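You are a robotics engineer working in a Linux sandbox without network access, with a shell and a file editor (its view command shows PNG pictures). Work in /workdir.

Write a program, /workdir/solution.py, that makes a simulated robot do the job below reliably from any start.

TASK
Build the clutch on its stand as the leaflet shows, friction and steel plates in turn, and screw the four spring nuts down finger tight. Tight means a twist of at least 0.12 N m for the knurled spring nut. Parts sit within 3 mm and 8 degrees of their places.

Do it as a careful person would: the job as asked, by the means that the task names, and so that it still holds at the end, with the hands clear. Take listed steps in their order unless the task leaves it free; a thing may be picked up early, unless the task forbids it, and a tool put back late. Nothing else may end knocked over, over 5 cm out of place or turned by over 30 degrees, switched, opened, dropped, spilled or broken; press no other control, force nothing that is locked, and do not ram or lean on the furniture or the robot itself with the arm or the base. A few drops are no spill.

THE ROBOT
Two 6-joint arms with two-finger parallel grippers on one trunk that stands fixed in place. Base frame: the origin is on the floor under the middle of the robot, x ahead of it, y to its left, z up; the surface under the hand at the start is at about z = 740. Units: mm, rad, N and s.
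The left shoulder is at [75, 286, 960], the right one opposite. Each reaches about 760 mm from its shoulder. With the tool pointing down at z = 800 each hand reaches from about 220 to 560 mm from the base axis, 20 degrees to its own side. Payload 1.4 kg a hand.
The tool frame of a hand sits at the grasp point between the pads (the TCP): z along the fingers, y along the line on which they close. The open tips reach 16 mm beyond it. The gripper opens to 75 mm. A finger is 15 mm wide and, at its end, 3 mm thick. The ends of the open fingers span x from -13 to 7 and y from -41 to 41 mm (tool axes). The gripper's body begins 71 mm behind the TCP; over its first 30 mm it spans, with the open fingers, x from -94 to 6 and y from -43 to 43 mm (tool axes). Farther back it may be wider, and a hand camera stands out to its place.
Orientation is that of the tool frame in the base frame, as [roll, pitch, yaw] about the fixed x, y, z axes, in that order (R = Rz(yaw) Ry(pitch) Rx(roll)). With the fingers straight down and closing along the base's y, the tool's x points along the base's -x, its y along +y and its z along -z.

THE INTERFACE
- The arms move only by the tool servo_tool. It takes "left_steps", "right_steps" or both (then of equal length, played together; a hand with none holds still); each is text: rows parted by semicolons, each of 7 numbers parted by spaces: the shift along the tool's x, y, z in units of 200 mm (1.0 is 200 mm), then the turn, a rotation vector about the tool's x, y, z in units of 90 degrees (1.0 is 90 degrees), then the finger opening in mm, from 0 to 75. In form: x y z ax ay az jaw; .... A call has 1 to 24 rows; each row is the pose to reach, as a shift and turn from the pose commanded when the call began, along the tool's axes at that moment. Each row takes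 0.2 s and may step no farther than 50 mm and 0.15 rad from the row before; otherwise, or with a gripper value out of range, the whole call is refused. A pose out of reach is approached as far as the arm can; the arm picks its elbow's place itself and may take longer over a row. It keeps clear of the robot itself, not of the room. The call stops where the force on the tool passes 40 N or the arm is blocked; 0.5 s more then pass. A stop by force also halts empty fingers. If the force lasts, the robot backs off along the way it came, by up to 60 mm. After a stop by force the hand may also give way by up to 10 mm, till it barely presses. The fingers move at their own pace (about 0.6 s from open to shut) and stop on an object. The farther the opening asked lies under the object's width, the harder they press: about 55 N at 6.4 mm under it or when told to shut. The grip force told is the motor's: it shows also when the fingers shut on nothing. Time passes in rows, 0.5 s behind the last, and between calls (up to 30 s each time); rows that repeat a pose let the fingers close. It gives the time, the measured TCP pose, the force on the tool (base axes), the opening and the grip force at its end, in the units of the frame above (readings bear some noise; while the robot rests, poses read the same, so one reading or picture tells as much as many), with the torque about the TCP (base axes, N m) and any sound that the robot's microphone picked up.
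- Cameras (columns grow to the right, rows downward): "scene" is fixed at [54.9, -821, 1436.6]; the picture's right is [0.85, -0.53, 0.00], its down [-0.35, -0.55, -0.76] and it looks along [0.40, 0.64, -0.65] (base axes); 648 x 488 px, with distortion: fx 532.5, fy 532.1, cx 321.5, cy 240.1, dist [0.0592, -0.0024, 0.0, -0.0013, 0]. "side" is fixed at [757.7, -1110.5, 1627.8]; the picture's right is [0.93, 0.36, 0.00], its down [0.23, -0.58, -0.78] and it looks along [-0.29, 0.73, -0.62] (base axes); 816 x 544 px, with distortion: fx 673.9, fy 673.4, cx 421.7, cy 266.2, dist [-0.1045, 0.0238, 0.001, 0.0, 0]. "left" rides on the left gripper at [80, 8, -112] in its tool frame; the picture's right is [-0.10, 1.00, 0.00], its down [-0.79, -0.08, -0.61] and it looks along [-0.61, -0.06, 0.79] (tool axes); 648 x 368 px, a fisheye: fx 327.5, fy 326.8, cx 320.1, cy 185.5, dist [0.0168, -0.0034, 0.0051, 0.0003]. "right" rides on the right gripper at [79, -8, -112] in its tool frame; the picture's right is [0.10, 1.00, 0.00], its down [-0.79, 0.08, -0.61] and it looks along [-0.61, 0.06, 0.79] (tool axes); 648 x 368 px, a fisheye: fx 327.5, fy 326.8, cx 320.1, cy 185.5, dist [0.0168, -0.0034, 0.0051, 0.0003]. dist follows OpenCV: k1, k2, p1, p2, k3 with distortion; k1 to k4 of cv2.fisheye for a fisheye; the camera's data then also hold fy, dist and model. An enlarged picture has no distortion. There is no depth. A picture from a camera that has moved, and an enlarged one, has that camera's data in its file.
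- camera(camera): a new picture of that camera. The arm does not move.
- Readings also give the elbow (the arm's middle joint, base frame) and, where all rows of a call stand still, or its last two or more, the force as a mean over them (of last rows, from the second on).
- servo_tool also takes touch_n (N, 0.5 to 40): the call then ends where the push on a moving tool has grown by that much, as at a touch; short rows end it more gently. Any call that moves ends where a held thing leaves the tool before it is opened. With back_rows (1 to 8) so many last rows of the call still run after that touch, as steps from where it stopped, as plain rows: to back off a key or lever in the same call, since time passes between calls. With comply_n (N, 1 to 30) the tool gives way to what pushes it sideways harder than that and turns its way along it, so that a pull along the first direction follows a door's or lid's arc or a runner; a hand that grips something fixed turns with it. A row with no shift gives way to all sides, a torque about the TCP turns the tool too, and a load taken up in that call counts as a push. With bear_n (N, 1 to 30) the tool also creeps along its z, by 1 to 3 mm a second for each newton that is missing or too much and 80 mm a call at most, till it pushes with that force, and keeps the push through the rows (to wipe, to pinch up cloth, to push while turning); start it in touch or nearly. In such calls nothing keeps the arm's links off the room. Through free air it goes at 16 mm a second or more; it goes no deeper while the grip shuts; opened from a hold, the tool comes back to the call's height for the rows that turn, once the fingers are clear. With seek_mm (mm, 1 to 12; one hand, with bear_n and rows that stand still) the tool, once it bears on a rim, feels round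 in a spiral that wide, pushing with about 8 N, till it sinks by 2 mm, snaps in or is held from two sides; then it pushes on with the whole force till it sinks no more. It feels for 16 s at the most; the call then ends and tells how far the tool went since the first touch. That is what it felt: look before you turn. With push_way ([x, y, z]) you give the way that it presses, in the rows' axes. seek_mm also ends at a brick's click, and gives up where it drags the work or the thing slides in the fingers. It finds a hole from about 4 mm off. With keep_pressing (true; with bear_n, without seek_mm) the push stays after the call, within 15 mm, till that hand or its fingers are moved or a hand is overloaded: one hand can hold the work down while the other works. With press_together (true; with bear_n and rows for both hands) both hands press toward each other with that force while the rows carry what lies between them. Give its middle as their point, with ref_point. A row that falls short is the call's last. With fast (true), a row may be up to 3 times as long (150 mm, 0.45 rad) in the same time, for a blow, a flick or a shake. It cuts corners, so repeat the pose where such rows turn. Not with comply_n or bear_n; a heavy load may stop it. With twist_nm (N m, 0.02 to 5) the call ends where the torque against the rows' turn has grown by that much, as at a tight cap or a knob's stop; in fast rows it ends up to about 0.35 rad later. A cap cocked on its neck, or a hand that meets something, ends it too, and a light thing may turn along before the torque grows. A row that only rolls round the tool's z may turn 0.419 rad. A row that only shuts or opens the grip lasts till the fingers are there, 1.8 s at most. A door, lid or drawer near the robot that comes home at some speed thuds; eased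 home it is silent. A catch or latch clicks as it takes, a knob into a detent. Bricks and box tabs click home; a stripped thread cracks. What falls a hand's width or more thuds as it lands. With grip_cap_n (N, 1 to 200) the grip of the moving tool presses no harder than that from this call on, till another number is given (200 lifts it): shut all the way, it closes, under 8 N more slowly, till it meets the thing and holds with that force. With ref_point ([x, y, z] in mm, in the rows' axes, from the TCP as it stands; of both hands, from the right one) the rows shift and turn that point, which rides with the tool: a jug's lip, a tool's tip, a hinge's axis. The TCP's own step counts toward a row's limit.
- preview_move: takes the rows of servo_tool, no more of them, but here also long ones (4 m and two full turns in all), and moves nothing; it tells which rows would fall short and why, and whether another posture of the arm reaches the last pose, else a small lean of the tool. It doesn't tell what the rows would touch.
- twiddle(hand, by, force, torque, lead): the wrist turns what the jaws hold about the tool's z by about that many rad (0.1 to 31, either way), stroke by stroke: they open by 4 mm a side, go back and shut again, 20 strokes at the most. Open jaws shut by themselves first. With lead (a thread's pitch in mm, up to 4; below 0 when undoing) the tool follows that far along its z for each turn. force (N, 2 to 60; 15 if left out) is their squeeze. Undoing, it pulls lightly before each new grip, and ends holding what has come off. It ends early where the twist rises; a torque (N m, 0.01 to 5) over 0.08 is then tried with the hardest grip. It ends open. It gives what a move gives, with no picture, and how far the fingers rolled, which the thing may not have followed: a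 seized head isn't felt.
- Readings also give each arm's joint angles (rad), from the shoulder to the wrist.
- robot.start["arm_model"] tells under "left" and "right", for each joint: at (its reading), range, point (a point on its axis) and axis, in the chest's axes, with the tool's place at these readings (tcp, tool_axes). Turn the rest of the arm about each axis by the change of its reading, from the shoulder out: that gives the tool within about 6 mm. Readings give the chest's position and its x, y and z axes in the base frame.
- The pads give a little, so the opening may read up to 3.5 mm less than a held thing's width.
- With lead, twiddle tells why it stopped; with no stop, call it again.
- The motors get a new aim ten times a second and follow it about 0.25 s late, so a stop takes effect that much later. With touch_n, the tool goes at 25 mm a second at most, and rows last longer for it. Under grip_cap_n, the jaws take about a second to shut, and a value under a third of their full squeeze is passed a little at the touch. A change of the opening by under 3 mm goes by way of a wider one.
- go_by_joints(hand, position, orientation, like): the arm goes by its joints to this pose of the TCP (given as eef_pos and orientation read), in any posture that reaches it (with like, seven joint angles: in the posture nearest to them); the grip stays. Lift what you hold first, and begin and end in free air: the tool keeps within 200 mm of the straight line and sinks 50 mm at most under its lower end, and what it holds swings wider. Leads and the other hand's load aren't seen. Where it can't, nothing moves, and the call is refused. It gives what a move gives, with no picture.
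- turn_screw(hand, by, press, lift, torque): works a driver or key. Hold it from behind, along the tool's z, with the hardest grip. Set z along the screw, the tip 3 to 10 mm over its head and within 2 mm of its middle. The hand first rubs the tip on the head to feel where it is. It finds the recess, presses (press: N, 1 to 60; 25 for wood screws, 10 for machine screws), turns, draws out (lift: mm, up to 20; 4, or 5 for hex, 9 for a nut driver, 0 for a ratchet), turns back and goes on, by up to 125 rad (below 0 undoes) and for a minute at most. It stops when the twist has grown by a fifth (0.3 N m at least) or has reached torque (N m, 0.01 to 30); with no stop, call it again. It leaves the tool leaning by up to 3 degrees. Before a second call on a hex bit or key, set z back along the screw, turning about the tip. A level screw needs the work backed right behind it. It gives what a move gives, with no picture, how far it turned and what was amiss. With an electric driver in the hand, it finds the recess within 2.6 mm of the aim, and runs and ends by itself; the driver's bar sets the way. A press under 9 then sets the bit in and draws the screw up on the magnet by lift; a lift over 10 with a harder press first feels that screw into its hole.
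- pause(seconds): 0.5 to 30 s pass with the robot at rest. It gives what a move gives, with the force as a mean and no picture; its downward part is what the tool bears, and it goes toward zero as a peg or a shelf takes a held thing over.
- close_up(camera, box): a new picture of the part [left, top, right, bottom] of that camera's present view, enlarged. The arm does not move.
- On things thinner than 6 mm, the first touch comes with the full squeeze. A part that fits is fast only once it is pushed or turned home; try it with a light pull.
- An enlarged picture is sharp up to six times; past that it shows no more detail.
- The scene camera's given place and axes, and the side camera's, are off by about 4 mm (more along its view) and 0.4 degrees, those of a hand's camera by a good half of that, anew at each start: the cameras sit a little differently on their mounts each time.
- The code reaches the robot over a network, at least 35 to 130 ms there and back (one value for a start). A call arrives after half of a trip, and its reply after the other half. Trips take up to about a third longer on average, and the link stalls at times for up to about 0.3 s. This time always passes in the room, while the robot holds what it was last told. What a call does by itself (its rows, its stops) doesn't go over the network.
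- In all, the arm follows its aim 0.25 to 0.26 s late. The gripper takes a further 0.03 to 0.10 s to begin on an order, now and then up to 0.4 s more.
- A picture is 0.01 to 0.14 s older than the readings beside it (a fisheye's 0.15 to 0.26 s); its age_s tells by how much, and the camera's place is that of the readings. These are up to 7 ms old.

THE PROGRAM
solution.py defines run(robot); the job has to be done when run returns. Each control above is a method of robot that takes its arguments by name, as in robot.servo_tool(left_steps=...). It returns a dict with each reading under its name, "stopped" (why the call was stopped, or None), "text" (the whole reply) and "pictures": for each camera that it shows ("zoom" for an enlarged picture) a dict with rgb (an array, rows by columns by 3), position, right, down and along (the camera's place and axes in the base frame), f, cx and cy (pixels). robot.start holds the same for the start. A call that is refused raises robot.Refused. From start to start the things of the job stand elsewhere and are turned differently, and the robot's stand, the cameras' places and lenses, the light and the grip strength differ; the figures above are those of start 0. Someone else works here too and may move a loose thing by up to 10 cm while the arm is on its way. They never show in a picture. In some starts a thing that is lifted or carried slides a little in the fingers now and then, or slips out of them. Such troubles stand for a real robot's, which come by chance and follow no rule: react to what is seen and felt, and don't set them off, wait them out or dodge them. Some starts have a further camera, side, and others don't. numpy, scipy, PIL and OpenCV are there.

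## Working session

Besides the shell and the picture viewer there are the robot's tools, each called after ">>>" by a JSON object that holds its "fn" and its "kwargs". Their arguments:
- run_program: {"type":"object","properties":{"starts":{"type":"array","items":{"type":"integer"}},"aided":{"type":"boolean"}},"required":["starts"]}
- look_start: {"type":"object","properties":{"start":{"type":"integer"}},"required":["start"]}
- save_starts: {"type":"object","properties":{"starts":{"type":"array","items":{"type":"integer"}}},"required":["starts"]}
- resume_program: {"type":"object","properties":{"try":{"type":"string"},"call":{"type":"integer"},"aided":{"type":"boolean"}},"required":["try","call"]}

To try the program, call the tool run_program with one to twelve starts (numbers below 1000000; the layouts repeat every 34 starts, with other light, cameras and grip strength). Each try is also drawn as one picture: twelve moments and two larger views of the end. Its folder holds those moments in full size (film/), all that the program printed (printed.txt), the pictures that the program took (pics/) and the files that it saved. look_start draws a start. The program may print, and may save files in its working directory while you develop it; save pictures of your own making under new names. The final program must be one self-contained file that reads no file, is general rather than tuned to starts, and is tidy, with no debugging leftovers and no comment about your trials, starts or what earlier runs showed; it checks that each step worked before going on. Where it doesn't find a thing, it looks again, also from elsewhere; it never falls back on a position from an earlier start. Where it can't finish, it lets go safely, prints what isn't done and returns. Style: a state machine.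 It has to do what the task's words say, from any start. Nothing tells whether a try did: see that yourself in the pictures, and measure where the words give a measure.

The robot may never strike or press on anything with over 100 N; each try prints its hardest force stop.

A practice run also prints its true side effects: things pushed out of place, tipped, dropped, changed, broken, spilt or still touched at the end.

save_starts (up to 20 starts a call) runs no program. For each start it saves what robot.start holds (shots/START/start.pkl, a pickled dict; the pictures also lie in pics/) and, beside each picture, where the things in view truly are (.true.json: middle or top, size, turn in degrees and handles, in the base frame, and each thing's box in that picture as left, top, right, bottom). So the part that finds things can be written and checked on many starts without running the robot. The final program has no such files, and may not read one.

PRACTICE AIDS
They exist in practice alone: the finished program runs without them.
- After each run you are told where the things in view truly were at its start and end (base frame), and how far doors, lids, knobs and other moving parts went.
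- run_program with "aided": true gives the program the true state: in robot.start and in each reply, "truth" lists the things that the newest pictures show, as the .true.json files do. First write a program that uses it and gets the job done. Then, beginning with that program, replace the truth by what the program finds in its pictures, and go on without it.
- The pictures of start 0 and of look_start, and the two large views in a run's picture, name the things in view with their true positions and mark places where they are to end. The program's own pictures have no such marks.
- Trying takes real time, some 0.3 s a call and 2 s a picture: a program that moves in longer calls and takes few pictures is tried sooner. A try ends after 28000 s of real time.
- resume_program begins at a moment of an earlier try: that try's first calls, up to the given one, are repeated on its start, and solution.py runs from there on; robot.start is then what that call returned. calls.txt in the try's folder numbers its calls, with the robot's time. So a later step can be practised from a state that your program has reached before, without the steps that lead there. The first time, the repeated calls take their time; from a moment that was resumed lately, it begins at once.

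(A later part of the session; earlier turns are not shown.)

```bash
cd /workdir && cat src/i_hand.py
```

```text
# ---------------------------------------------------------------------------
# Handiwork: taking a part, setting it down, bringing it into its place, and turning a nut.
# ---------------------------------------------------------------------------

class Fitter(Rig):
    LIGHT_GRIP = NUT.width - 2.5  # the pads slip on a nut that has come home
    CLEAR_OF_NUT = NUT.width + 9
    TWIST = 0.2                   # N m, well over what counts as tight

    def __init__(self, robot):
        super().__init__(robot)
        self.width = 0  # of the held part, between the pads

    def home_on_part(self, part, first):
        """Learns where the arm is from a part, unless that is hidden. Tells whether it rests as it was thought to."""
        arm, kind, span = self.arm, part.kind, 15 if first else 5
        view = arm.look(part.middle, kind.radius + span + 4)
        view.neighbours = self.room.fixture
        if kind.large or kind is WASHER:
            doubt = part.doubt(10, 4, 1, 6) if first else part.doubt(3, 2, 1, 3)
            fit = locate(view, kind.detail, part.T, doubt, span, grain=kind.grain)
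            seen = Part(kind, fit.T) if fit.match > 0.2 and fit.count >= 40 else None
        else:
            seen = recognise(view, self.room, part, span, first)
        if seen is None:
            if view.shows(part.skin + 2 * EZ).mean() > 0.5:
                raise Trouble("the %s is not where it was" % kind.name)
            return True
        agreement = seen.T[:3, 2] @ part.T[:3, 2]
        if (abs(agreement) if kind in ALIKE else agreement) < np.cos(14 * DEG):
            part.T = seen.T
            return False
        swing = spin(wrap(part.heading - seen.heading, 180) * (15 < tilt_of(part.T) < 165))
        correction = part.T @ inv(seen.T) if kind.large else pose(part.middle) @ swing @ pose(-seen.middle)
        arm.frame = correction @ arm.frame
        return True

    def take(self, part, grasp):
        """Closes in on the part by eye, grips it and lifts it. Leaves it if it turns out to rest otherwise."""
        arm, tool = self.arm, part.T @ grasp.local
        vantage = self.over(tool, 75 if part.kind.large else 45, grasp.opening, point=part.middle)
        self.go(vantage, grasp.opening)
        arm.settle(vantage, tries=1)
        if not self.home_on_part(part, True):
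            return
        tips = carry(tool, hand_points(0))[:, 2].min()
        hover = raised(tool, np.clip(part.skin[:, 2].max() + 4 - tips, 7, 14))
        for _ in range(3):
            arm.settle(hover, (1.5, 2), tries=2)
            if not self.home_on_part(part, False):
                return
            if norm((arm.tool - hover)[:2, 3]) < 2.5:
                break
        arm.settle(arm.poised(tool, 4), (1.5, 1.5), tries=2)
        if arm.sink(tool[2, 3]) > (6.5 if part.kind.large else 4):
            raise Trouble("the fingers do not get down beside the %s" % part.kind.name)
        arm.grip(max(0, grasp.width - 10))
        if not grasp.width - 4.5 < arm.opening < grasp.width + 4:
            arm.grip(grasp.opening)
            raise Trouble("the fingers missed the %s" % part.kind.name)
        if not part.upright:
            part.T = turned(part.T, wrap(hand_yaw(tool) - part.heading, 90), part.middle)
        self.room.loose.remove(part)
        self.held, self.hold, self.width = part, inv(arm.tool) @ part.T, grasp.width
        lifted = self.over(tool, 45, needed=-5)
        arm.rush(arm.line(lifted, 2))
        arm.glide(lifted)
        arm.sag = (arm.angles_for([lifted])[0] - arm.links) * part.kind.large
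        self.see_hold()

    def holding(self):
        return self.held is not None and self.arm.opening > self.width - 5 and self.arm.squeeze > 8

    def see_hold(self):
        """Measures how the part sits between the fingers."""
        arm, kind = self.arm, self.held.kind
        if not self.holding():
            raise Trouble("the %s has slipped out" % kind.name)
        self.held.T = arm.tool @ self.hold
        view, lean = arm.look(self.held.middle, kind.radius + 14), 1.5 if self.held.upright else 4
        fit = locate(view, kind.detail, self.held.T, self.held.doubt(3, 3, lean, 4), 4, kind.turns, kind.grain)
        if fit.match < 0.3:
            swings = [arm.tool @ pose(R=rot(EY * a * DEG)) @ self.hold for a in range(-24, 25, 8)]
            slid = best_of(locate(view, kind.detail, T, self.held.doubt(8, 3, 5, 5), 12, kind.turns[::2], kind.grain)
                           for T in swings)
            fit = slid if slid.match > 1.25 * fit.match else fit
        if fit.match < 0.15:
            raise Trouble("the %s is not to be seen in the hand" % kind.name)
        self.held.T = steadied(view, kind, fit.T, self.held.T)
        self.hold = inv(arm.tool) @ self.held.T

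    def has_slid(self, view):
        """Whether the picture shows the held part elsewhere than it was."""
        if not self.holding():
            return True
        body, T = self.held.kind.detail, self.arm.tool @ self.hold
        view.blockers = []
        stays = refine(view, body, T, T, [0.3] * 6, (2, 2))
        moves = locate(view, body, T, self.held.doubt(3, 1, 2, 2), 5, tries=2)
        return moves.match > 1.3 * stays.match and norm(np.subtract(*view.project([T[:3, 3], moves.T[:3, 3]]))) > 4

    def let_go(self, gap):
        self.arm.grip(self.width + 2 * gap)
        self.held, self.arm.sag = None, np.zeros(6)

    def withdraw(self):
        """Raises the hand straight out from among the parts."""
        arm = self.arm
        lowest = carry(arm.tool, self.points())[:, 2].min()
        clear = self.room.top + 8 if norm(arm.tool[:2, 3]) < 110 else Room.CRUISE
        if lowest < clear:
            arm.glide(self.over(arm.tool, clear - lowest, needed=-20))

    def set_down(self, spot):
        """Lowers the held part onto the board at the tool pose spot, and leaves it there."""
        arm, part = self.arm, self.held
        above = self.over(spot, 30)
        self.go(above)
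        arm.settle(above, tries=1)
        arm.settle(arm.poised(spot, 8), (3, 2), tries=2)
        arm.dip(6)
        while arm.tool[2, 3] > spot[2, 3] - 10 and arm.dip(3, False) > 1.2:
            pass
        arm.ease()
        part.T = arm.tool @ self.hold
        self.let_go(WIDE_GAP)
        if part.lean < 45:
            part.T = pose((*part.middle[:2], BOARD_TOP)) @ spin(yaw_of(part.T))
        self.room.loose.append(part)
        self.withdraw()

    def see_clutch(self, doubt=(1.5, 1.5, 1, 0.3, 0.3, 0.1), radius=70):
        """A picture of the clutch, by which the arm learns where it is."""
        view = self.arm.look(EZ * min(self.room.top - 15, 45), radius)
        if self.held:
            view.blockers.append((self.held.kind.shape, self.arm.tool @ self.hold))
        body = self.room.assembly + [(part.kind.shape, part.T) for part in self.room.astray]
        for span in (2 * doubt[0], 30):
            if self.home(view, body, 25 * EZ, doubt, span, least=0.13):
                return view
        raise Trouble("the clutch is not to be seen")

    def see_site(self, mate=None):
        """A first picture of the clutch on arriving, which also tells how the parts that have play now sit."""
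        view = self.see_clutch((5, 5, 4, 1, 1, 0.1), 85)
        self.see_play(view, [BASKET, FRICTION_PLATE], 1.2, range(-21, 22, 3))
        self.see_play(view, [HUB, STEEL_PLATE, PRESSURE_PLATE, BEARING, SPRING, NUT], 0.5, range(-6, 7, 3))
        if mate is BEARING:
            self.see_play(view, [BEARING], 1.8, [0])
        return view

    def see_play(self, view, kinds, play, turns):
        """Finds how the built parts of some kinds have turned as one, and shifted within their play."""
        group = [part for part in self.room.built if part.kind in kinds]
        if not group:
            return
        others = [part for part in self.room.built + self.room.astray if part not in group]
        view.neighbours = alone(STAND) + [(part.kind.shape, part.T) for part in others]
        T = group[0].T
        shapes = [(part.kind.shape, inv(T) @ part.T) for part in group]
        starts = [fit.T for fit in scan(view, shapes, [T @ spin(turn) for turn in turns], 1, 0.8)[:2]] + [T]
        fit = best_of(refine(view, shapes, start, pose(T[2, 3] * EZ, start[:3, :3]), [0.5, 0.5, 0.1, 0.05, 0.05, 3],
                             (6, 4, 2.5, 2)) for start in starts)
        view.neighbours = []
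        if fit.match > 0.18 and fit.count > 30:
            shift = pose((*fit.T[:2, 3].clip(-play, play), T[2, 3])) @ spin(yaw_of(fit.T)) @ inv(T)
            for part in group + [part for part in self.room.astray if part.kind in kinds]:
                part.T = shift @ part.T

    def held_at(self):
        """Where the held part is now, after a look at the clutch and at the part."""
        if self.has_slid(self.see_clutch()):
            self.see_hold()
        return self.arm.tool @ self.hold

    def line_up(self, goal, within, drop):
        """Hovers so that a dip of the shoulder, by about drop, will bring the held part to the pose goal."""
        arm, aims, strayed = self.arm, [], False
        arm.settle(arm.poised(goal @ inv(self.hold), drop), (1, 1.5), tries=2)
        for attempt in range(14):
            hold, height = self.hold, self.held_at()[2, 3] - goal[2, 3]
            miss = norm((arm.tool_at(arm.nodded(arm.links, -max(height, 0) * bool(drop))) @ self.hold - goal)[:2, 3])
            if drop and height < -3 and miss < 2.5:
                return
            if miss < within * max(1, 0.5 + attempt / 8) and -3 < height < 3 + 2 * drop:
                return
            aims = aims[-2:] * (hold is self.hold) + [arm.nodded(arm.angles_for([goal @ inv(self.hold)])[0], drop)]
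            target = arm.tool_at(np.mean(aims, axis=0))
            if strayed and miss > 2.5:
                arm.settle(raised(target, 10), (1.2, 2), tries=4)
            strayed = miss > 2.5 and not strayed
            arm.settle(target, tries=1, gain=0.35)
        raise Trouble("the %s does not come to rest over its place" % self.held.kind.name)

    def enter(self, step, seat, release):
        """Brings the held part past the rim at its gate, down to the height release.

        Where it lands on the rim, it is tried a little to each side.
        """
        arm, past = self.arm, max(step.gate - 3.5, release + 2.5)
        for aside in ((0, 0), (1.3, 0), (-1.3, 0), (0, 1.3), (0, -1.3), (2.4, 0), (-2.4, 0)):
            gate = pose(carry(spin(hand_yaw(arm.tool)), (*aside, step.gate - step.seat))) @ seat
            self.line_up(gate, step.within, 3.5)
            down = raised(gate, release - step.gate) @ inv(self.hold)
            arm.sink(down[2, 3] + max(step.gate - 2.5 - release, 0))
            if arm.tool[2, 3] > down[2, 3] + 1.5:
                arm.lower(down)
            arm.ease()
            height = self.held_at()[2, 3]
            if height < past:
                return
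            arm.glide(raised(arm.tool, step.gate + 5 - height))
        raise Trouble("the %s does not go in" % step.kind.name)

    def straddle(self, nut, yaw, tilt):
        """Lowers the open fingers about a nut on its stud. Tells where the stud is."""
        arm = self.arm
        above = self.over(nut_pose(nut.middle, yaw, tilt), 30, self.CLEAR_OF_NUT)
        self.go(above, self.CLEAR_OF_NUT)
        arm.settle(above, tries=1)
        self.see_site()
        tool = nut_pose(nut.middle, yaw, tilt)
        arm.settle(raised(tool, 16), (1.5, 2), tries=2)
        self.see_clutch()
        if norm(arm.settle(tool, (1.2, 1.5), tries=3)) > 5:
            raise Trouble("the fingers do not get down beside the nut")
        return nut.T[:3, 3]

    def stroke(self, start, post, angle, jaw, pace, **options):
        """Swings the open hand back to start, grips the nut and turns it clockwise.

        Tells why it stopped early, if it did: the twist has grown, or the pads have slipped off the nut.
        """
        arm = self.arm
        behind = wrap(hand_yaw(start) - hand_yaw(arm.tool))
        back, forth = arm.arc(turned(start, -behind, post), post, behind, 17), arm.arc(start, post, -angle, pace)
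        rest = (back[-1] + forth[0]) / 2
        arm.move([arm.aim] + back[1:] + [rest, rest], [self.CLEAR_OF_NUT] * (len(back) + 1) + [jaw], fast=True)
        if abs(arm.opening - NUT.width) > 3.5 and jaw < NUT.width - 5:
            raise Trouble("the fingers missed the nut")
        stopped = arm.send(forth[1:] + forth[-1:], **options) or ""
        if stopped and "torque" not in stopped and "held thing" not in stopped:
            raise Trouble(stopped)
        return stopped
```

```bash
cd /workdir && cat src/f_finding.py
```

```text
# ---------------------------------------------------------------------------
# Finding things: the board, the leaflet and the loose parts in a picture.
# ---------------------------------------------------------------------------

UNSEEN_LEAFLET = pose((115, 0, TABLE_TOP)), 440  # where it may be, at the worst
COLOURS = [NUT], [SPRING, BUSH], [BEARING], [PIN, WASHER]  # small parts that are blue, yellow, red and dark


def register(view, body, pivot, doubt, span, grain=0.8, least=0.2):
    """Corrects the view's camera pose by a body whose place is known. Tells the correction and the fit."""
    fit = locate(view, [(shape, pose(-pivot) @ T) for shape, T in body], pose(pivot), doubt, span, grain=grain, tries=3)
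    correction = pose(pivot) @ inv(fit.T) if fit.match > least else ORIGIN
    view.eye = correction @ view.eye
    view.hand, view.blockers = ([(shape, correction @ T) for shape, T in solids] for solids in (view.hand, view.blockers))
    return correction, fit


def tints(rgb):
    """The logarithms of red to green and of blue to green, and of green."""
    red, green, blue = np.moveaxis(np.log(rgb + 4), -1, 0)
    return red - green, blue - green, green


def colour_cast(view, stand):
    """How much redder and bluer than it is the picture shows the board's wood about the stand, as logarithms."""
    points = carry(stand, hoop(92, BOARD_TOP))
    points = points[view.shows(points, [(STAND, stand)])]
    red, blue, _ = np.median(tints(view.sample(view.rgb, view.project(points)[None])), axis=(1, 2))
    return np.array([red - 0.18, 0, blue + 0.3])


def from_above(view, xs, ys, z):
    """The picture laid out on a level grid, and where the grid is in sight."""
    points = np.stack(np.broadcast_arrays(xs[:, None], ys, z), -1)
    flat = points.reshape(-1, 3)
    return view.sample(view.rgb, view.project(flat).reshape(len(xs), -1, 2)), view.shows(flat).reshape(len(xs), -1)


def find_leaflet(views):
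    """The pose of the middle of the leaflet's foot and half its width, from where table turns to paper."""
    xs, ys, feet = np.arange(98.0, 280, 2), np.arange(-450.0, 450, 6), []
    for view in views:
        rgb, seen = from_above(view, xs, ys, TABLE_TOP)
        red, blue, level = tints(rgb)
        grey = seen & (abs(red) < 0.13) & (abs(blue) < 0.15)
        step = grey[6:] & grey[:-6] & (level[6:] - level[:-6] > 0.25)
        feet += [(xs[column.argmax() + 5], y) for column, y in zip(step.T, ys) if column.any()]
    if len(feet) < 20:
        return None
    feet = np.array(feet)
    lines = [carry(spin(-yaw), np.c_[feet, 0 * feet[:, 0]]) for yaw in range(-30, 31)]
    votes = np.array([(abs(p[:, :1] - xs) < 3.5).sum(0) for p in lines])
    k, column = np.unravel_index(votes.argmax(), votes.shape)
    x, y, _ = lines[k][abs(lines[k][:, 0] - xs[column]) < 5].T
    ends = np.percentile(y, (2, 98))
    return spin(k - 30) @ pose((np.median(x) - 2, ends.mean(), TABLE_TOP)), np.ptp(ends) / 2 + 30


def on_bench(room, point):
    behind, aside = room.behind_leaflet(point) if room.leaflet else (-1, 0)
    return beside(BOARD, point) < 110 and point[0] > BOARD[0] - BOARD[2] - 55 and (behind < 4 or aside > 0)


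def circles(view, room):
    """Places where the picture shows a circle as big as one of the large parts."""
    xs, ys, z = np.arange(-340.0, 240, 2), np.arange(-560.0, 560, 2), BOARD_TOP + 6
    rgb, seen = from_above(view, xs, ys, z)
    tone = 8 * np.sqrt(rgb + 6)
    gx, gy = cv2.Sobel(tone, -1, 0, 1) / 4, cv2.Sobel(tone, -1, 1, 0) / 4
    slope = np.sqrt((gx ** 2 + gy ** 2).sum(2))
    weight = cv2.erode(seen.astype(np.float32), None) / (slope + 1) / (slope + 12)
    dx, dy = np.mgrid[-32:33, -32:33] * 2.0
    angle, score = 2 * np.arctan2(dy, dx), 0
    for radius in (49.5, 58):
        band = np.exp(-0.5 * ((np.hypot(dx, dy) - radius) / 1.8) ** 2)
        parts = ((gx ** 2 - gy ** 2, np.cos(angle)), (2 * gx * gy, np.sin(angle)))
        score = np.maximum(score, sum(cv2.filter2D(g.sum(2) * weight, -1, band * k / band.sum()) for g, k in parts))
    rows, columns = np.nonzero((score == cv2.dilate(score, np.ones((41, 41)))) & (score > 0.2))
    places = [np.array([xs[i], ys[j], z]) for i, j in zip(rows, columns)]
    return [place for place in places if on_bench(room, place) and norm(place[:2]) > 70]


def woody(view, T, radius):
    """Whether a circle about the pose T is brown rather than grey; None if it is hidden."""
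    points = carry(T, hoop(radius, 3))
    points = points[view.shows(points)]
    if len(points) < 12:
        return None
    red, blue, _ = tints(view.sample(view.rgb, view.project(points)[None]))
    return bool(np.median(red - blue) > 0.25)


def looks_like(view, part):
    """Whether the part's rim has the colour of its kind, and its middle is solid or open as it should be."""
    rim, middle = woody(view, part.T, 44), woody(view, part.T, 24)
    if part.kind in PLATES:
        return rim is (part.kind is FRICTION_PLATE) and (middle or beside(BOARD, part.middle) > -25)
    return rim is middle is False


def large_parts(view, room):
    parts = []
    for place in circles(view, room):
        rough = []
        for kind in (BASKET, HUB, PRESSURE_PLATE) + PLATES:
            guess = pose((*place[:2], floor_at(place) + 5 * (kind in PLATES)))
            fits = scan(view, alone(kind.shape), [guess @ spin(a) for a in range(0, kind.period, 5)], 22, 1.5)
            rough += [Part(kind, fit.T, fit.match) for fit in fits[:1] if looks_like(view, Part(kind, fit.T))]
        found = []
        for part in sorted(rough, key=lambda part: -part.match)[:2]:
            expected = rested(view, part, floor_at(part.middle) + 5 * (part.kind in PLATES))
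            fit = locate(view, alone(part.kind.shape), expected, [5, 5, 4, 1, 1, 5], 5, (-3, 3, 15), 1, 4)
            found.append(Part(part.kind, levelled(fit.T), fit.match))
        if found and best_of(found).match > 0.28:
            parts.append(best_of(found))
    return parts


def fallen_part(view, room, kind):
    """A large part that has come to lie askew, or on top of other things; if the picture shows one."""
    def unknown(fit):
        place = fit.T[:3, 3]
        return (on_bench(room, place) and TABLE_TOP - 5 < place[2] < (80 if norm(place[:2]) < 100 else 35)
                and all(norm((place - part.T[:3, 3])[:2]) > 10 for part in room.loose + room.built if part.kind.large))

    rings = alone(Shape([ring for ring in kind.shape.rings if not ring[0]], spacing=3))
    leans = [ORIGIN] + [pose(R=rot(carry(spin(way), tilt * DEG * EX))) for tilt in (9, 18, 27) for way in range(0, 360, 45)]
    rough = []
    for pixel in view.size * np.array([(x, y) for x in (0.17, 0.5, 0.83) for y in (0.15, 0.45)]):
        guesses = [pose(view.at_height(pixel, z)[0]) @ lean for z in range(-10, 60, 15) for lean in leans]
        span = view.size[0] / 6 / view.scale(guesses[0][:3, 3])
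        rough += [fit for fit in scan(view, rings, guesses, span, 1.5, 2) if unknown(fit)][:4]
    rough = [refine(view, rings, fit.T, fit.T, [8, 8, 8, 6, 6, 0.1], (7, 5, 3, 2)) for fit in rough]
    parts = []
    for start in sorted(filter(unknown, rough), key=lambda fit: -fit.match)[:4]:
        fit = locate(view, alone(kind.shape), start.T, [3, 3, 1.4, 3, 3, 5], 2, range(0, kind.period, 3), 1)
        rests = -4 < room.space(fit.T, kind.shape.creases[:, :3])[0] < 5
        if unknown(fit) and rests and fit.count > 120 and woody(view, fit.T, 44) is (kind is FRICTION_PLATE):
            parts.append(Part(kind, fit.T, fit.match, fallen=True))
    return [part for part in sorted(parts, key=lambda part: -part.match)[:1] if part.match > 0.48]


def rested(view, part, floor):
    """The part's pose after sliding along the line of sight till its lowest point is at floor."""
    sight = part.middle - view.eye[:3, 3]
    return pose(sight * (floor - part.skin[:, 2].min()) / sight[2]) @ part.T


def steadied(view, kind, T, expected):
    """A picture tells a small part's distance poorly: slides it along the line of sight, toward over its expected place."""
    if kind.large:
        return T
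    middle = Part(kind, T).middle
    sight = unit(middle - view.eye[:3, 3])
    slide = (Part(kind, expected).middle - middle)[:2] @ sight[:2] / (sight[:2] @ sight[:2] + 0.15)
    return pose(np.clip(slide, -4, 4) * sight) @ T


def flipped(kind, T):
    return T @ pose(EZ * kind.height, np.diag([1.0, -1, -1]))


def knurl(view, T):
    """How much plainer a nut's flutes are at the top of pose T than at its foot. Its true foot is smooth."""
    eye = carry(inv(T), view.eye[:3, 3])
    a = np.arctan2(eye[1], eye[0]) + np.arange(-52, 53, 1.5) * DEG
    wave, depths = np.hanning(len(a) - 1) * np.exp(1j * FLUTES * a[1:]), []
    for heights in (np.arange(8.9, 10.7, 0.25), np.arange(0.25, 2.1, 0.25)):
        points = np.stack(np.broadcast_arrays(7.9 * np.cos(a), 7.9 * np.sin(a), heights[:, None]), -1).reshape(-1, 3)
        tone = view.sample(view.tone, view.project(carry(T, points)).reshape(len(heights), -1, 2))
        depths.append(norm(wave @ np.diff(tone, axis=1), axis=1).mean() + 1)
    return np.log(depths[0] / depths[1])


def attitudes(room, kind, view, pixel, close):
    """The ways in which a small part seen at a pixel may rest, more finely if seen close: kind, pose, doubt and handicap."""
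    pace, leans = (10, (26, 34, 42)) if close else (20, (35,))
    ways = [(0, 0, 0.5, 0)] + [(0, 180, 0.5, 0)] * (kind not in ALIKE)
    if kind is not WASHER:
        ways += [(yaw, 76 if kind is PIN else 90, 1, 0.02) for yaw in range(0, 180 if kind in ALIKE else 360, pace)]
    if kind is not PIN:
        ways += [(yaw, tilt, 8, 0.04) for yaw in range(0, 360, 2 * pace) for tilt in leans]
    floors = {floor for floor in [TABLE_TOP, BOARD_TOP, PEDESTAL[5], 0] + [top for _, top in room.decks]
              for place in (view.at_height(pixel, floor + up)[0] for up in (2, 7, 12)) for leaning in (False, True)
              if on_bench(room, place) and room.support(kind, place, leaning) == floor}
    for yaw, tilt, lean, handicap in ways:
        centred = spin(yaw) @ pose(R=rot(EY * tilt * DEG)) @ pose(-EZ * kind.height / 2)
        for floor in floors:
            T = pose(view.at_height(pixel, floor - carry(centred, kind.skin)[:, 2].min())[0]) @ centred
            if room.support(kind, Part(kind, T).middle, lean > 1) == floor:
                unpropped = lean > 1 and room.space(T, kind.skin, floor)[0] > 5
                yield kind, T, [6, 6, 1.5, lean, lean, 10], handicap + 0.1 * unpropped


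class Patches:
    """Where a picture has the colour of a kind of small part, apart from the fingers and from other things."""

    def __init__(self, view, kind, others, scale):
        self.view, self.scale, self.close = view, scale, scale > 3
        self.free = ~self.covered([carry(T, shape.creases[:, :3]) for shape, T in view.hand[:2]], 1.5)
        if kind in (BEARING, PIN, WASHER):
            lid = [part.skin for part in others if part.kind is PRESSURE_PLATE and part.on_stand]
            taken = self.covered([part.skin for part in others] + [cuboid(*Room.BASE), cuboid(*BLOCK)], 3)
            self.free &= ~taken | self.covered(lid, 0) & ~self.covered([part.skin for part in others if not part.kind.large], 1)
        else:
            self.free &= ~self.covered([part.skin for part in others if any({kind, part.kind} <= set(kinds) for kinds in COLOURS)], 3)
        mask = cv2.morphologyEx((self.coloured(kind) & self.free).astype(np.uint8), cv2.MORPH_CLOSE, self.disc(1.2))
        cv2.drawContours(mask, cv2.findContours(mask, cv2.RETR_EXTERNAL, cv2.CHAIN_APPROX_SIMPLE)[0], -1, 1, -1)
        count, labels = cv2.connectedComponents(self.opened(mask))
        self.blobs = [labels == k for k in range(1, count)]

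    def disc(self, radius):
        return cv2.getStructuringElement(cv2.MORPH_ELLIPSE, (2 * int(radius * self.scale) + 1,) * 2)

    def opened(self, mask):
        return cv2.morphologyEx(mask.astype(np.uint8), cv2.MORPH_OPEN, self.disc(3.5))

    def covered(self, solids, margin):
        mask = sum(map(self.view.silhouette, solids), np.zeros(self.view.size[::-1], np.uint8))
        return cv2.dilate(mask, self.disc(margin)) > 0

    def coloured(self, kind):
        red, blue, level = tints(self.view.rgb)
        if kind is NUT:
            return blue - red > 0.55
        if kind in (SPRING, BUSH):
            pixels = np.indices(self.view.size).T.reshape(-1, 2)
            wood = np.any([beside(BOARD, self.view.at_height(pixels, z)) < 6 for z in (RAIL_TOP, TABLE_TOP)], 0)
            return (blue < np.where(wood.reshape(blue.shape), -0.6, -0.35)) & (red < 0.35 - blue / 5)
        if kind is BEARING:
            return (red > 0.36) & (blue > -0.7) & (red + blue / 2 > 0.2)
        small = cv2.resize((level * 40).astype(np.uint8), None, fx=0.25, fy=0.25, interpolation=cv2.INTER_AREA)
        shade = cv2.resize(cv2.medianBlur(small, 2 * int(7 * self.scale) + 1), tuple(self.view.size)) / 40 - level
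        return (shade > 0.9) | (shade > 0.4) & (red < 0.1) & (blue > -0.12)

    def overlap(self, part, blob):
        """How well the part accounts for the blob, from 0 to 1. Of the bearing only the nearer seal has colour."""
        eye, skin = self.view.eye[:3, 3], part.skin
        if part.kind is BEARING:
            near = BEARING.height * (carry(inv(part.T), eye)[2] > 4)
            skin = carry(part.T, hoop(12, near))
        hidden = TRAY.hides(eye, skin + 2 * EZ)
        hull, slack = self.view.silhouette(skin if hidden.all() else skin[~hidden]) & self.free, 10 * self.scale ** 2
        return ((hull & blob).sum() + slack) / ((hull | blob).sum() + 2 * slack)

    def explain(self, blob, guesses, span=7, share=0.5):
        """The small part that best accounts for the edges and, for a share of its rating, for the blob."""
        def rated(kind, fit, handicap):
            return Part(kind, fit.T, (1 - share) * fit.match + share * self.overlap(Part(kind, fit.T), blob) - handicap)

        view, rough, parts = self.view, [], []
        for kind, expected, doubt, handicap in guesses:
            fits = scan(view, alone(kind.shape), [expected], span, 0.5, 3 if self.close else 1)
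            if fits:
                rough.append((best_of(rated(kind, fit, handicap) for fit in fits), expected, doubt, handicap))
        rough.sort(key=lambda guess: -guess[0].match)
        for part, expected, doubt, handicap in rough[:5] + [guess for guess in rough[5:] if guess[3] <= 0]:
            kind = part.kind
            fit = refine(view, alone(kind.shape), part.T, expected, doubt, (9, 6, 4, 3, 2) if self.close else (5, 3, 2))
            if kind is SPRING and self.close:
                coil = (scan(view, kind.detail, [fit.T @ spin(turn) for turn in kind.turns], 1, 0.3) or [fit])[0].T
                fit = refine(view, kind.detail, coil, expected @ spin(yaw_of(inv(expected) @ coil)), doubt, (5, 4, 3, 2))
            parts.append(rated(kind, fit, handicap))
        return best_of(parts) if parts else None


def middle_of(blob):
    return np.argwhere(blob).mean(0)[::-1]


def small_parts(view, room, large):
    scale, parts = view.scale(view.at_height(view.size * (0.5, 0.3), BOARD_TOP)[0]), []
    for kinds in COLOURS:
        patches = Patches(view, kinds[0], room.built + large + parts, scale)
        for blob in patches.blobs:
            while blob.any():
                place = view.at_height(middle_of(blob), BOARD_TOP)[0]
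                if not 90 < blob.sum() / view.scale(place) ** 2 < 1800:
                    break
                ways = [way for kind in kinds for way in attitudes(room, kind, view, middle_of(blob), patches.close)]
                part = patches.explain(blob, ways)
                if part is None or part.match < 0.35 or not view.silhouette(part.skin)[blob].any():
                    break
                if part.kind is NUT and patches.close and knurl(view, part.T) < 0:
                    part.T = flipped(NUT, part.T)
                parts.append(part)
                blob = patches.opened(blob & ~view.silhouette(part.skin)) > 0
    return parts


def recognise(view, room, part, span, anyhow):
    """A small part as a close picture shows it near its place: resting as was thought, or else anyhow."""
    kind, others, scale = part.kind, copy(room), 5
    others.loose = [other for other in room.loose if other is not part]
    patches = Patches(view.shrunk(view.scale(part.middle) / scale), kind, others.built + others.loose, scale)
    small, doubt = patches.view, part.doubt(0.6 * span, 3, 1 if part.level else 6, 6)
    pixel, blob = small.project(part.middle)[0], np.zeros_like(patches.free)
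    nearest = min(patches.blobs, key=lambda blob: norm(middle_of(blob) - pixel), default=None)
    if nearest is not None and norm(middle_of(nearest) - pixel) < (span + kind.radius / 2) * scale:
        pixel, blob = middle_of(nearest), nearest
    guesses = [(kind, part.T, doubt, -0.02 * anyhow)]
    if anyhow and kind not in ALIKE:
        guesses.append((kind, flipped(kind, part.T), doubt, 0))
    if anyhow:
        guesses += attitudes(others, kind, small, pixel, True)
    seen = patches.explain(blob, guesses, span, 0.2)
    if seen is None or seen.match < 0.22:
        return None
    if kind is NUT and knurl(small, seen.T) < -0.3 * np.sign(seen.T[:3, 2] @ part.T[:3, 2]):
        seen.T = flipped(NUT, seen.T)
    seen.T = refine(view, kind.detail, seen.T, seen.T, seen.doubt(3, 2, 0.5, 1), (5, 3, 2)).T
    return seen


def has_colour(view, part):
    """The share of a small part's upper half, as far as it is in sight, that has the colour of its kind."""
    patches = Patches(view.shrunk(view.scale(part.middle) / 5), part.kind, [], 5)
    points = carry(part.T, np.vstack([hoop(0.8 * part.kind.radius, part.kind.height * up) for up in (0.6, 0.8, 1)]))
    pixels = patches.view.project(points[view.shows(points)])
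    return view.sample(1.0 * patches.coloured(part.kind), pixels[None]).mean() if len(pixels) > 10 else 1


def plain(view, part):
    """Whether the picture could not miss the part, were it there."""
    return view.scale(part.middle) > 2 and view.shows(part.skin).mean() > 0.8


def detect(view, room):
    """The loose parts in a picture. The less of a part is in sight, and the farther off, the less it counts."""
    view.neighbours = []
    large = large_parts(view, room)
    view.neighbours = room.fixture
    small = small_parts(view, room, large + [part for part in room.loose if part.kind.large and not plain(view, part)])
    view.neighbours = []
    for part in large + small:
        part.match *= (0.5 + view.shows(part.skin).mean() / 2) * min(1, view.scale(part.middle) / 1.4) ** 0.3
    return large + small


def distinct(parts):
    """The likeliest of the parts, such that no two are in one place."""
    def apart(one, other):
        distance = norm((one.middle - other.middle)[:2])
        if one.kind is not other.kind and (one.fallen or other.fallen):
            return distance > 10
        return (distance > 0.8 * (one.kind.radius + other.kind.radius)
                or one.kind.large != other.kind.large and {one.kind, other.kind}.isdisjoint((PIN, BEARING)))

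    kept = []
    for part in sorted(parts, key=lambda part: -part.match):
        if all(apart(part, other) for other in kept):
            kept.append(part)
    return kept
```

```bash
cd /workdir && cat src/g_plan.py
```

```text
# ---------------------------------------------------------------------------
# Planning: the leaflet's steps, how to take hold of a part, and where to bring it.
# ---------------------------------------------------------------------------

class Step:
    """One part to fit, with the heights of its underside.

    seat: where it belongs. gate: where it meets the rim that it has to pass, if it is held
    till then. release: the range in which to let it go. within: how well to aim, in mm.
    mate: the part whose place and turn it has to follow.
    """

    def __init__(self, kind, seat, gate, release, within, mate=None):
        self.kind, self.seat, self.gate, self.release, self.within, self.mate = kind, seat, gate, release, within, mate

    def datum(self, room):
        T = next((part.T for part in room.fitted(self.mate)), ORIGIN)
        return pose((*T[:2, 3], self.seat)) @ spin(yaw_of(T))

    def places(self, room):
        """The places that are free for the part, in the datum's frame."""
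        if self.kind not in (SPRING, NUT):
            return [ORIGIN]
        places = [pose((*post, 0)) for post in POSTS]
        return [T for T in places
                if all(norm((self.datum(room) @ T - part.T)[:2, 3]) > 12 for part in room.fitted(self.kind))]


STEPS = [
    Step(BUSH, 10, 39, (11.5, 20), 0.8),
    Step(BASKET, 10, 28.5, (11.5, 15), 1.5),
    Step(WASHER, 28.2, 39, (31.5, 36), 1.2),
    Step(HUB, 19.3, 39, (21, 25), 1.2),
    Step(FRICTION_PLATE, 22.8, None, (39.5, 47), 1.0, BASKET),
    Step(STEEL_PLATE, 25.6, None, (39.5, 47), 1.0, HUB),
    Step(FRICTION_PLATE, 27.3, None, (39.5, 47), 1.0, BASKET),
    Step(STEEL_PLATE, 30.1, None, (39.5, 47), 1.0, HUB),
    Step(FRICTION_PLATE, 32, None, (39.5, 47), 1.0, BASKET),
    Step(PRESSURE_PLATE, 35, 71.8, (55, 66), 1.2, HUB),
    Step(BEARING, 47.2, 52, (49.5, 53.5), 0.7, HUB),
    *[Step(SPRING, 42, 71.8, (44, 58), 1.3, HUB)] * 4,
    *[Step(NUT, 62, 71.8, (67, 67), 0.7, HUB)] * 4,
    Step(PIN, 44, 54.7, (45, 51), 0.6, BEARING),
]

TILTS = -25, -12, 0, 15, 30, 38, 45
APPROACH = 16   # how high over the clutch a part is brought in
GAP = 5.5       # between each open finger and the part that it is about to take
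LET_GO = 2.5    # between each finger and a part that it has fitted
WIDE_GAP = 8    # between each finger and a part that it has set down
RIGHTING = {BUSH: 28, SPRING: 20, NUT: 28, BEARING: 35, WASHER: 35, PIN: 8}  # let go at this tilt, it still stands up


class Grasp:
    """A tool pose in a part's frame, the part's width between the pads, and what speaks against it."""

    def __init__(self, local, width, gap, handicap):
        self.local, self.width, self.handicap = local, width, handicap
        self.opening = min(75, width + 2 * gap)


class Plan:
    """Which arm takes which part, and how. spot is the tool pose that sets it down, if it isn't to be fitted yet."""

    def __init__(self, rating, arm, part, grasp=None, spot=None):
        self.rating, self.arm, self.part, self.grasp, self.spot = rating, arm, part, grasp, spot


def hand_tilt(T):
    return np.arctan2(-T[..., 2, 0], -T[..., 2, 2]) / DEG


def hand_yaw(T):
    return np.arctan2(-T[..., 0, 1], T[..., 1, 1]) / DEG


def pinches(part, cramped):
    """Where a part can be pinched as it lies: the point, the hand's yaw, the width, the reach and the skew."""
    kind, yaw, tilt = part.kind, yaw_of(part.T), tilt_of(part.T)
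    if kind in PLATES:
        rims = [(0, 39.8, 54.9), (22.5, 39.8, 49.5)] if kind is FRICTION_PLATE else [(15, 36.2, 49.4), (0, 39.4, 49.4)]
        return [(carry(part.T @ spin(a), ((inner + outer) / 2, 0, kind.pinch)), yaw + a + turn, outer - inner, kind.reach, 0)
                for first, inner, outer in rims for a in np.arange(first, 360, kind.period) for turn in (-90, 90)]
    point = carry(part.T, EZ * kind.pinch) if part.upright or kind is PIN else part.middle
    if part.upright or tilt > 165:
        yaws = np.arange(0, 360, 7.5 if cramped else 15)
        if kind is HUB or kind is PRESSURE_PLATE and not cramped:
            yaws = yaw + np.arange(45 * (kind is HUB), 360, 90)
        elif kind is WASHER:
            yaws = yaws[abs(wrap(yaws, 90)) < 20]
        reach = kind.reach if part.upright else min(kind.reach, point[2] - part.skin[:, 2].min() - 1.3)
        return [(point, a, kind.width, reach, 0) for a in yaws]
    found = [(point, part.heading + turn + skew, kind.width, 5, abs(skew))
             for turn in (0, 180) for skew in (0, -14, 14, -28, 28)[:5 if cramped else 1]]
    if abs(tilt - 90) < 20:
        found += [(part.middle, part.heading + turn, kind.height, 5, 0) for turn in (-90, 90)]
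    return found


def grasps(part, cramped):
    """The ways to take a part; where it is cramped, also shallower, off centre or with less of a gap."""
    kind, ways, tilts = part.kind, [(0, 0, GAP)], TILTS
    if kind.large:
        part = Part(kind, levelled(part.T))
    if cramped:
        tall = kind.height - kind.pinch + kind.reach > 9 if part.upright else abs(tilt_of(part.T) - 90) > 25
        ways = [(up, along, gap) for up in (0, 2.5, 6)[:2 + tall] for along in (0, -3, 3)[:1 if kind.large else 3]
                for gap in (GAP, 3.5)]
        tilts += (22, 50)
    back, found = inv(part.T), []
    for point, yaw, width, reach, skew in pinches(part, cramped):
        level = carry(spin(yaw), EX)
        for tilt in tilts:
            tool = hand_pose(point, yaw, tilt) @ pose(-pinch_point(tilt, reach))
            found += [Grasp(back @ pose(up * EZ + along * level) @ tool, width, gap + skew / 14,
                            skew / 5 + (up + abs(along)) / 2) for up, along, gap in ways]
    return found


def rate(room, arm, poses, opening, floor=-np.inf):
    """How good each tool pose is: by clearance, reach to spare and an easy posture. Below 0 it won't do."""
    poses = np.array(poses)
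    opening = np.broadcast_to(opening, len(poses))
    spare, space = arm.solve(poses)[1], np.full(len(poses), -10.0)
    for jaw in set(opening[spare > 0]):
        some = (spare > 0) & (opening == jaw)
        space[some] = room.space(poses[some], hand_points(jaw), floor)
    askew = np.abs(wrap(hand_yaw(poses) - arm.bearing(poses[0, :3, 3]))) / 60 + np.abs(hand_tilt(poses) - 15) / 25
    return np.where(space > 0, 5 + 2.5 * np.minimum(space, 4) + np.minimum(spare, 12) / 4 - askew, space - 1)


def rated_grasps(room, arm, part, cramped):
    """The grasps that the arm can make: (rating, tool pose, grasp)."""
    ways = grasps(part, cramped)
    tools = part.T @ np.array([grasp.local for grasp in ways])
    floor = floor_at(part.middle) if part.kind is WASHER else room.support(part.kind, part.middle, not part.upright)
    ratings = rate(room, arm, tools, [grasp.opening for grasp in ways], floor)
    eyes = (raised(tools, 12) @ arm.mount)[:, :3, 3]
    blind = room.from_body(part.middle + np.linspace(0, 1, 15)[:, None] * (eyes - part.middle)[:, None]).min(1) < 0
    return [(rating - grasp.handicap - 6 * hidden, tool, grasp)
            for rating, hidden, tool, grasp in zip(ratings, blind, tools, ways) if rating > 0]


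def hemmed_in(arms, room, part):
    """Whether the clutch, once it is built, will be in the way of taking the part."""
    later = copy(room)
    later.loose = []
    later.built = [Part(step.kind, raised(place, step.seat)) for step in set(STEPS) for place in step.places(Room())]
    return all(rating < 13 for arm in arms for rating, _, _ in rated_grasps(later, arm, part, False))


def best_place(room, arm, step, hold, width, margin, favourite=None):
    """The place and turn, in the datum's frame, at which the arm best fits a part that it holds so; and its rating."""
    turns = np.arange(0, 360, 15 if step.kind is BASKET else step.kind.period or 15)
    places = np.array([place @ spin(turn) for place in step.places(room) for turn in turns])
    tools = raised(step.datum(room), step.release[1] - step.seat) @ places @ inv(hold)
    spare = arm.solve(raised(tools, room.top + APPROACH - step.release[1]))[1]
    rating = np.where(spare > margin, rate(room, arm, tools, width + 2 * LET_GO) * np.clip(0.5 + spare / 20, 0, 1), -10)
    best = np.argmax(rating + [4 * np.array_equal(place, favourite) * (merit > 0) for place, merit in zip(places, rating)])
    return places[best], rating[best]


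def free_spots(room, arm, builder, part):
    """Clear places on the board that both arms reach, with ratings; the best few."""
    grid = np.array([(x, y, BOARD_TOP + 2.0) for x in range(-195, 70, 15) for y in range(-405, 410, 15)])
    room_for = part.kind.radius + (4 if part.kind.large else 16)
    disc = np.vstack([hoop(r, 0, 12) for r in np.linspace(3, room_for, 4)])
    space = np.minimum(room.clearance(grid[:, None] + disc, BOARD_TOP), -beside(BOARD, grid) - room_for)
    free = (space > 4) & ((grid[:, 0] < -60) | (norm(grid, axis=1) > 140))
    grid, rating = grid[free], np.minimum(space[free], 20) / 5
    if not len(grid):
        return []
    top, tilts = EZ * 70, np.array([0, 15, 30, 45])
    reached = builder.solve([hand_pose(top, builder.bearing(top), tilt) for tilt in tilts])[1] > 5 - tilts / 4.4
    for hand, tilt in ((builder, tilts[reached.argmax()]), (arm, 45)):
        poses = np.array([hand_pose(point + 15 * EZ, hand.bearing(point), tilt) for point in grid])
        spare = np.minimum(hand.solve(poses)[1], room.space(poses, HAND_BODY))
        rating += np.where(spare > 0, np.minimum(spare, 15) / 4, -20)
    rating -= norm(grid - part.middle, axis=1) / 120
    spots = []
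    for k in np.argsort(-rating):
        if rating[k] > -8 and len(spots) < 6 and all(norm(grid[k] - point) > 50 for point, _ in spots):
            spots.append((grid[k] - 2 * EZ, rating[k]))
    return spots


def best_spot(room, arm, spots, part, hold, width):
    """The tool pose that best sets down a part held so, and its rating.

    It is best left standing. One that lies may also be laid along the arm, to be stood up from there.
    """
    kind, poses, bonuses = part.kind, [], []
    for tilt in [hand_tilt(levelled(part.T) @ inv(hold))] if kind.large else [*range(-30, 48, 5), 48]:
        tool = hand_pose((0, 0, 0), 0, tilt)
        T = tool @ hold
        lean = Part(kind, T).lean
        if lean < RIGHTING.get(kind, 5):
            bonus, yaws = np.full(7, 6 - 2.5 * lean / RIGHTING.get(kind, 5)), np.linspace(-90, 90, 7)
        elif 66 < lean < 116 and not part.upright:
            turns = np.array([160, 180, 200] + [-20, 0, 20] * (kind in ALIKE) + [115, 245, 90, 270])
            bonus, yaws = -2 - abs(lean - 88) / 10 - abs(wrap(turns, 180)) / 15, turns - Part(kind, T).heading
        else:
            continue
        bottom = carry(T, kind.skin)[:, 2].min()
        drop = max(0.0, bottom - carry(tool, hand_points(0))[:, 2].min())
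        foot = np.r_[Part(kind, T).middle[:2], bottom - drop]
        for point, rating in spots if drop < 4.5 else ():
            poses += [pose(point) @ spin(arm.bearing(point) + yaw) @ pose(-foot) @ tool for yaw in yaws]
            bonuses += list(bonus + rating / 2 - drop / 3)
    if not poses:
        return None, -np.inf
    rating = rate(room, arm, poses, width + 2 * WIDE_GAP, BOARD_TOP)
    rating = np.where(rating > 0, rating / 2 + bonuses, -np.inf)
    return poses[rating.argmax()], rating.max()


def any_spot(room, arm, spots, part, hold):
    """A tool pose that sets down a part held so, however it then comes to lie."""
    for point, _ in spots:
        for tilt in (hand_tilt(part.T @ inv(hold)), 15, 30, 0):
            tool = hand_pose(point, arm.bearing(point), tilt)
            bottom = carry(tool, np.vstack([hand_points(0), carry(hold, part.kind.skin)]))[:, 2].min()
            tool = pose(np.r_[(point - Part(part.kind, tool @ hold).middle)[:2], point[2] - bottom]) @ tool
            if rate(room, arm, [tool], 40, BOARD_TOP)[0] > 0:
                return tool
    raise Unreachable("there is no place to set the %s down" % part.kind.name)


def shortlist(room, arm, part, cramped, misses):
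    """The best grasp of each sort, best first. Grasps like those that went wrong count for less."""
    def like(tool, other):
        return norm((tool - other)[:3, 3]) < 15 and abs(wrap(hand_yaw(tool) - hand_yaw(other), 180)) < 25

    rated = [(rating - 4 * sum(hand is arm and like(tool, other) for hand, other in misses), tool, grasp)
             for rating, tool, grasp in rated_grasps(room, arm, part, cramped)]
    sorts = {}
    for rating, tool, grasp in sorted(rated, key=lambda entry: -entry[0]):
        side = round(grasp.local[:3, 3] @ grasp.local[:3, 1] / 45) if part.upright else round(hand_yaw(tool) / 45)
        sorts.setdefault((round(hand_tilt(tool)), grasp.width, side), (rating, grasp))
    return list(sorts.values())


def make_plan(room, arm, builder, step, part, misses):
    """The best that the arm can do with the part: fit it in this step, or else bring it to where that is easier."""
    best, spots, at_stand = Plan(-np.inf, arm, part), None, copy(arm)
    at_stand.frame = arm.calibrated
    for cramped in (False, True):
        choices = shortlist(room, arm, part, cramped, misses)
        for rating, grasp in choices if (part.upright or part.kind.large) and part.kind is step.kind else ():
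            if rating + 10 > best.rating:
                placing = best_place(room, at_stand, step, inv(grasp.local), grasp.width, 1)[1]
                if placing > 0 and min(rating, placing + 3) + 10 > best.rating:
                    best = Plan(min(rating, placing + 3) + 10, arm, part, grasp)
        for rating, grasp in choices[:14] if best.rating < 19 else ():
            spots = free_spots(room, arm, builder, part) if spots is None else spots
            spot, setting = best_spot(room, arm, spots, part, inv(grasp.local), grasp.width)
            if 0.6 * rating + 0.5 * setting > best.rating:
                best = Plan(0.6 * rating + 0.5 * setting, arm, part, grasp, spot)
        if best.grasp and choices and choices[0][0] > 13:
            break
    return best


def nut_pose(post, yaw, tilt):
    """The tool pose whose pads cover a nut over all of its way down the stud at post."""
    return hand_pose((*post[:2], 69), yaw, tilt) @ pose(-pinch_point(tilt, 5))


def sweep(room, arm, post, tilt):
    """The first and the last yaw of the longest clockwise turn that the hand can make about a nut."""
    yaws = arm.bearing(post) + np.arange(75, -76, -7.5)
    poses = np.array([nut_pose(post, yaw, tilt) for yaw in yaws])
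    good = (rate(room, arm, poses, NUT.width + 9) > 9) & (arm.solve(raised(poses, APPROACH))[1] > 2)
    runs = [(a, b) for a in range(len(yaws)) for b in range(a, len(yaws)) if good[a:b + 1].all()]
    return yaws[list(max(runs, key=lambda run: run[1] - run[0], default=(10, 10)))]


def find_placed(view, step, seat, unscrewed):
    """The part that was let go over its seat, at whatever height and whichever way up it has come to rest."""
    def near(guess):
        fit = locate(view, alone(kind.shape), guess, [3, 3, 3, 3, 3, 4], 5, (-4, 0, 4) if kind.period else (0,), tries=3)
        fit.T = steadied(view, kind, fit.T, seat)
        real = fit.T[2, 3] > step.seat - 3.5 and (kind.large or has_colour(view, Part(kind, fit.T)) > 0.1)
        return fit if real else Fit(seat)

    kind = step.kind
    fit = best_of(near(raised(seat, height)) for height in np.arange(0, (step.gate or 45) - step.seat + 5, 5))
    if kind.large and not sits(step, seat, fit.T, False):
        level = raised(seat, fit.T[2, 3] - step.seat)
        tips = [np.r_[0, 0, 0, carry(spin(way), 7 * DEG * EX)] for way in range(0, 360, 45)]
        fit = best_of([fit] + [near(nudged(level, tip)) for tip in tips])
    elif kind is PIN:
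        on_its_head = near(flipped(PIN, raised(fit.T, PIN_STEM)))
        fit = on_its_head if on_its_head.match > max(0.3, 0.8 * fit.match) else fit
    elif unscrewed and fit.T[2, 3] < step.seat + 3 and knurl(view, fit.T) < -0.3:
        fit.T = flipped(NUT, fit.T)
    return fit


def sits(step, seat, T, unscrewed):
    """Whether a part at T is in its seat; or on its way there, if it is a nut that is yet to be screwed down."""
    high = step.gate - 1.5 if unscrewed else step.seat + 2.5
    return norm((T - seat)[:2, 3]) < 2.5 and T[2, 3] < high and tilt_of(T) < (6 if step.kind.large else 9)
```

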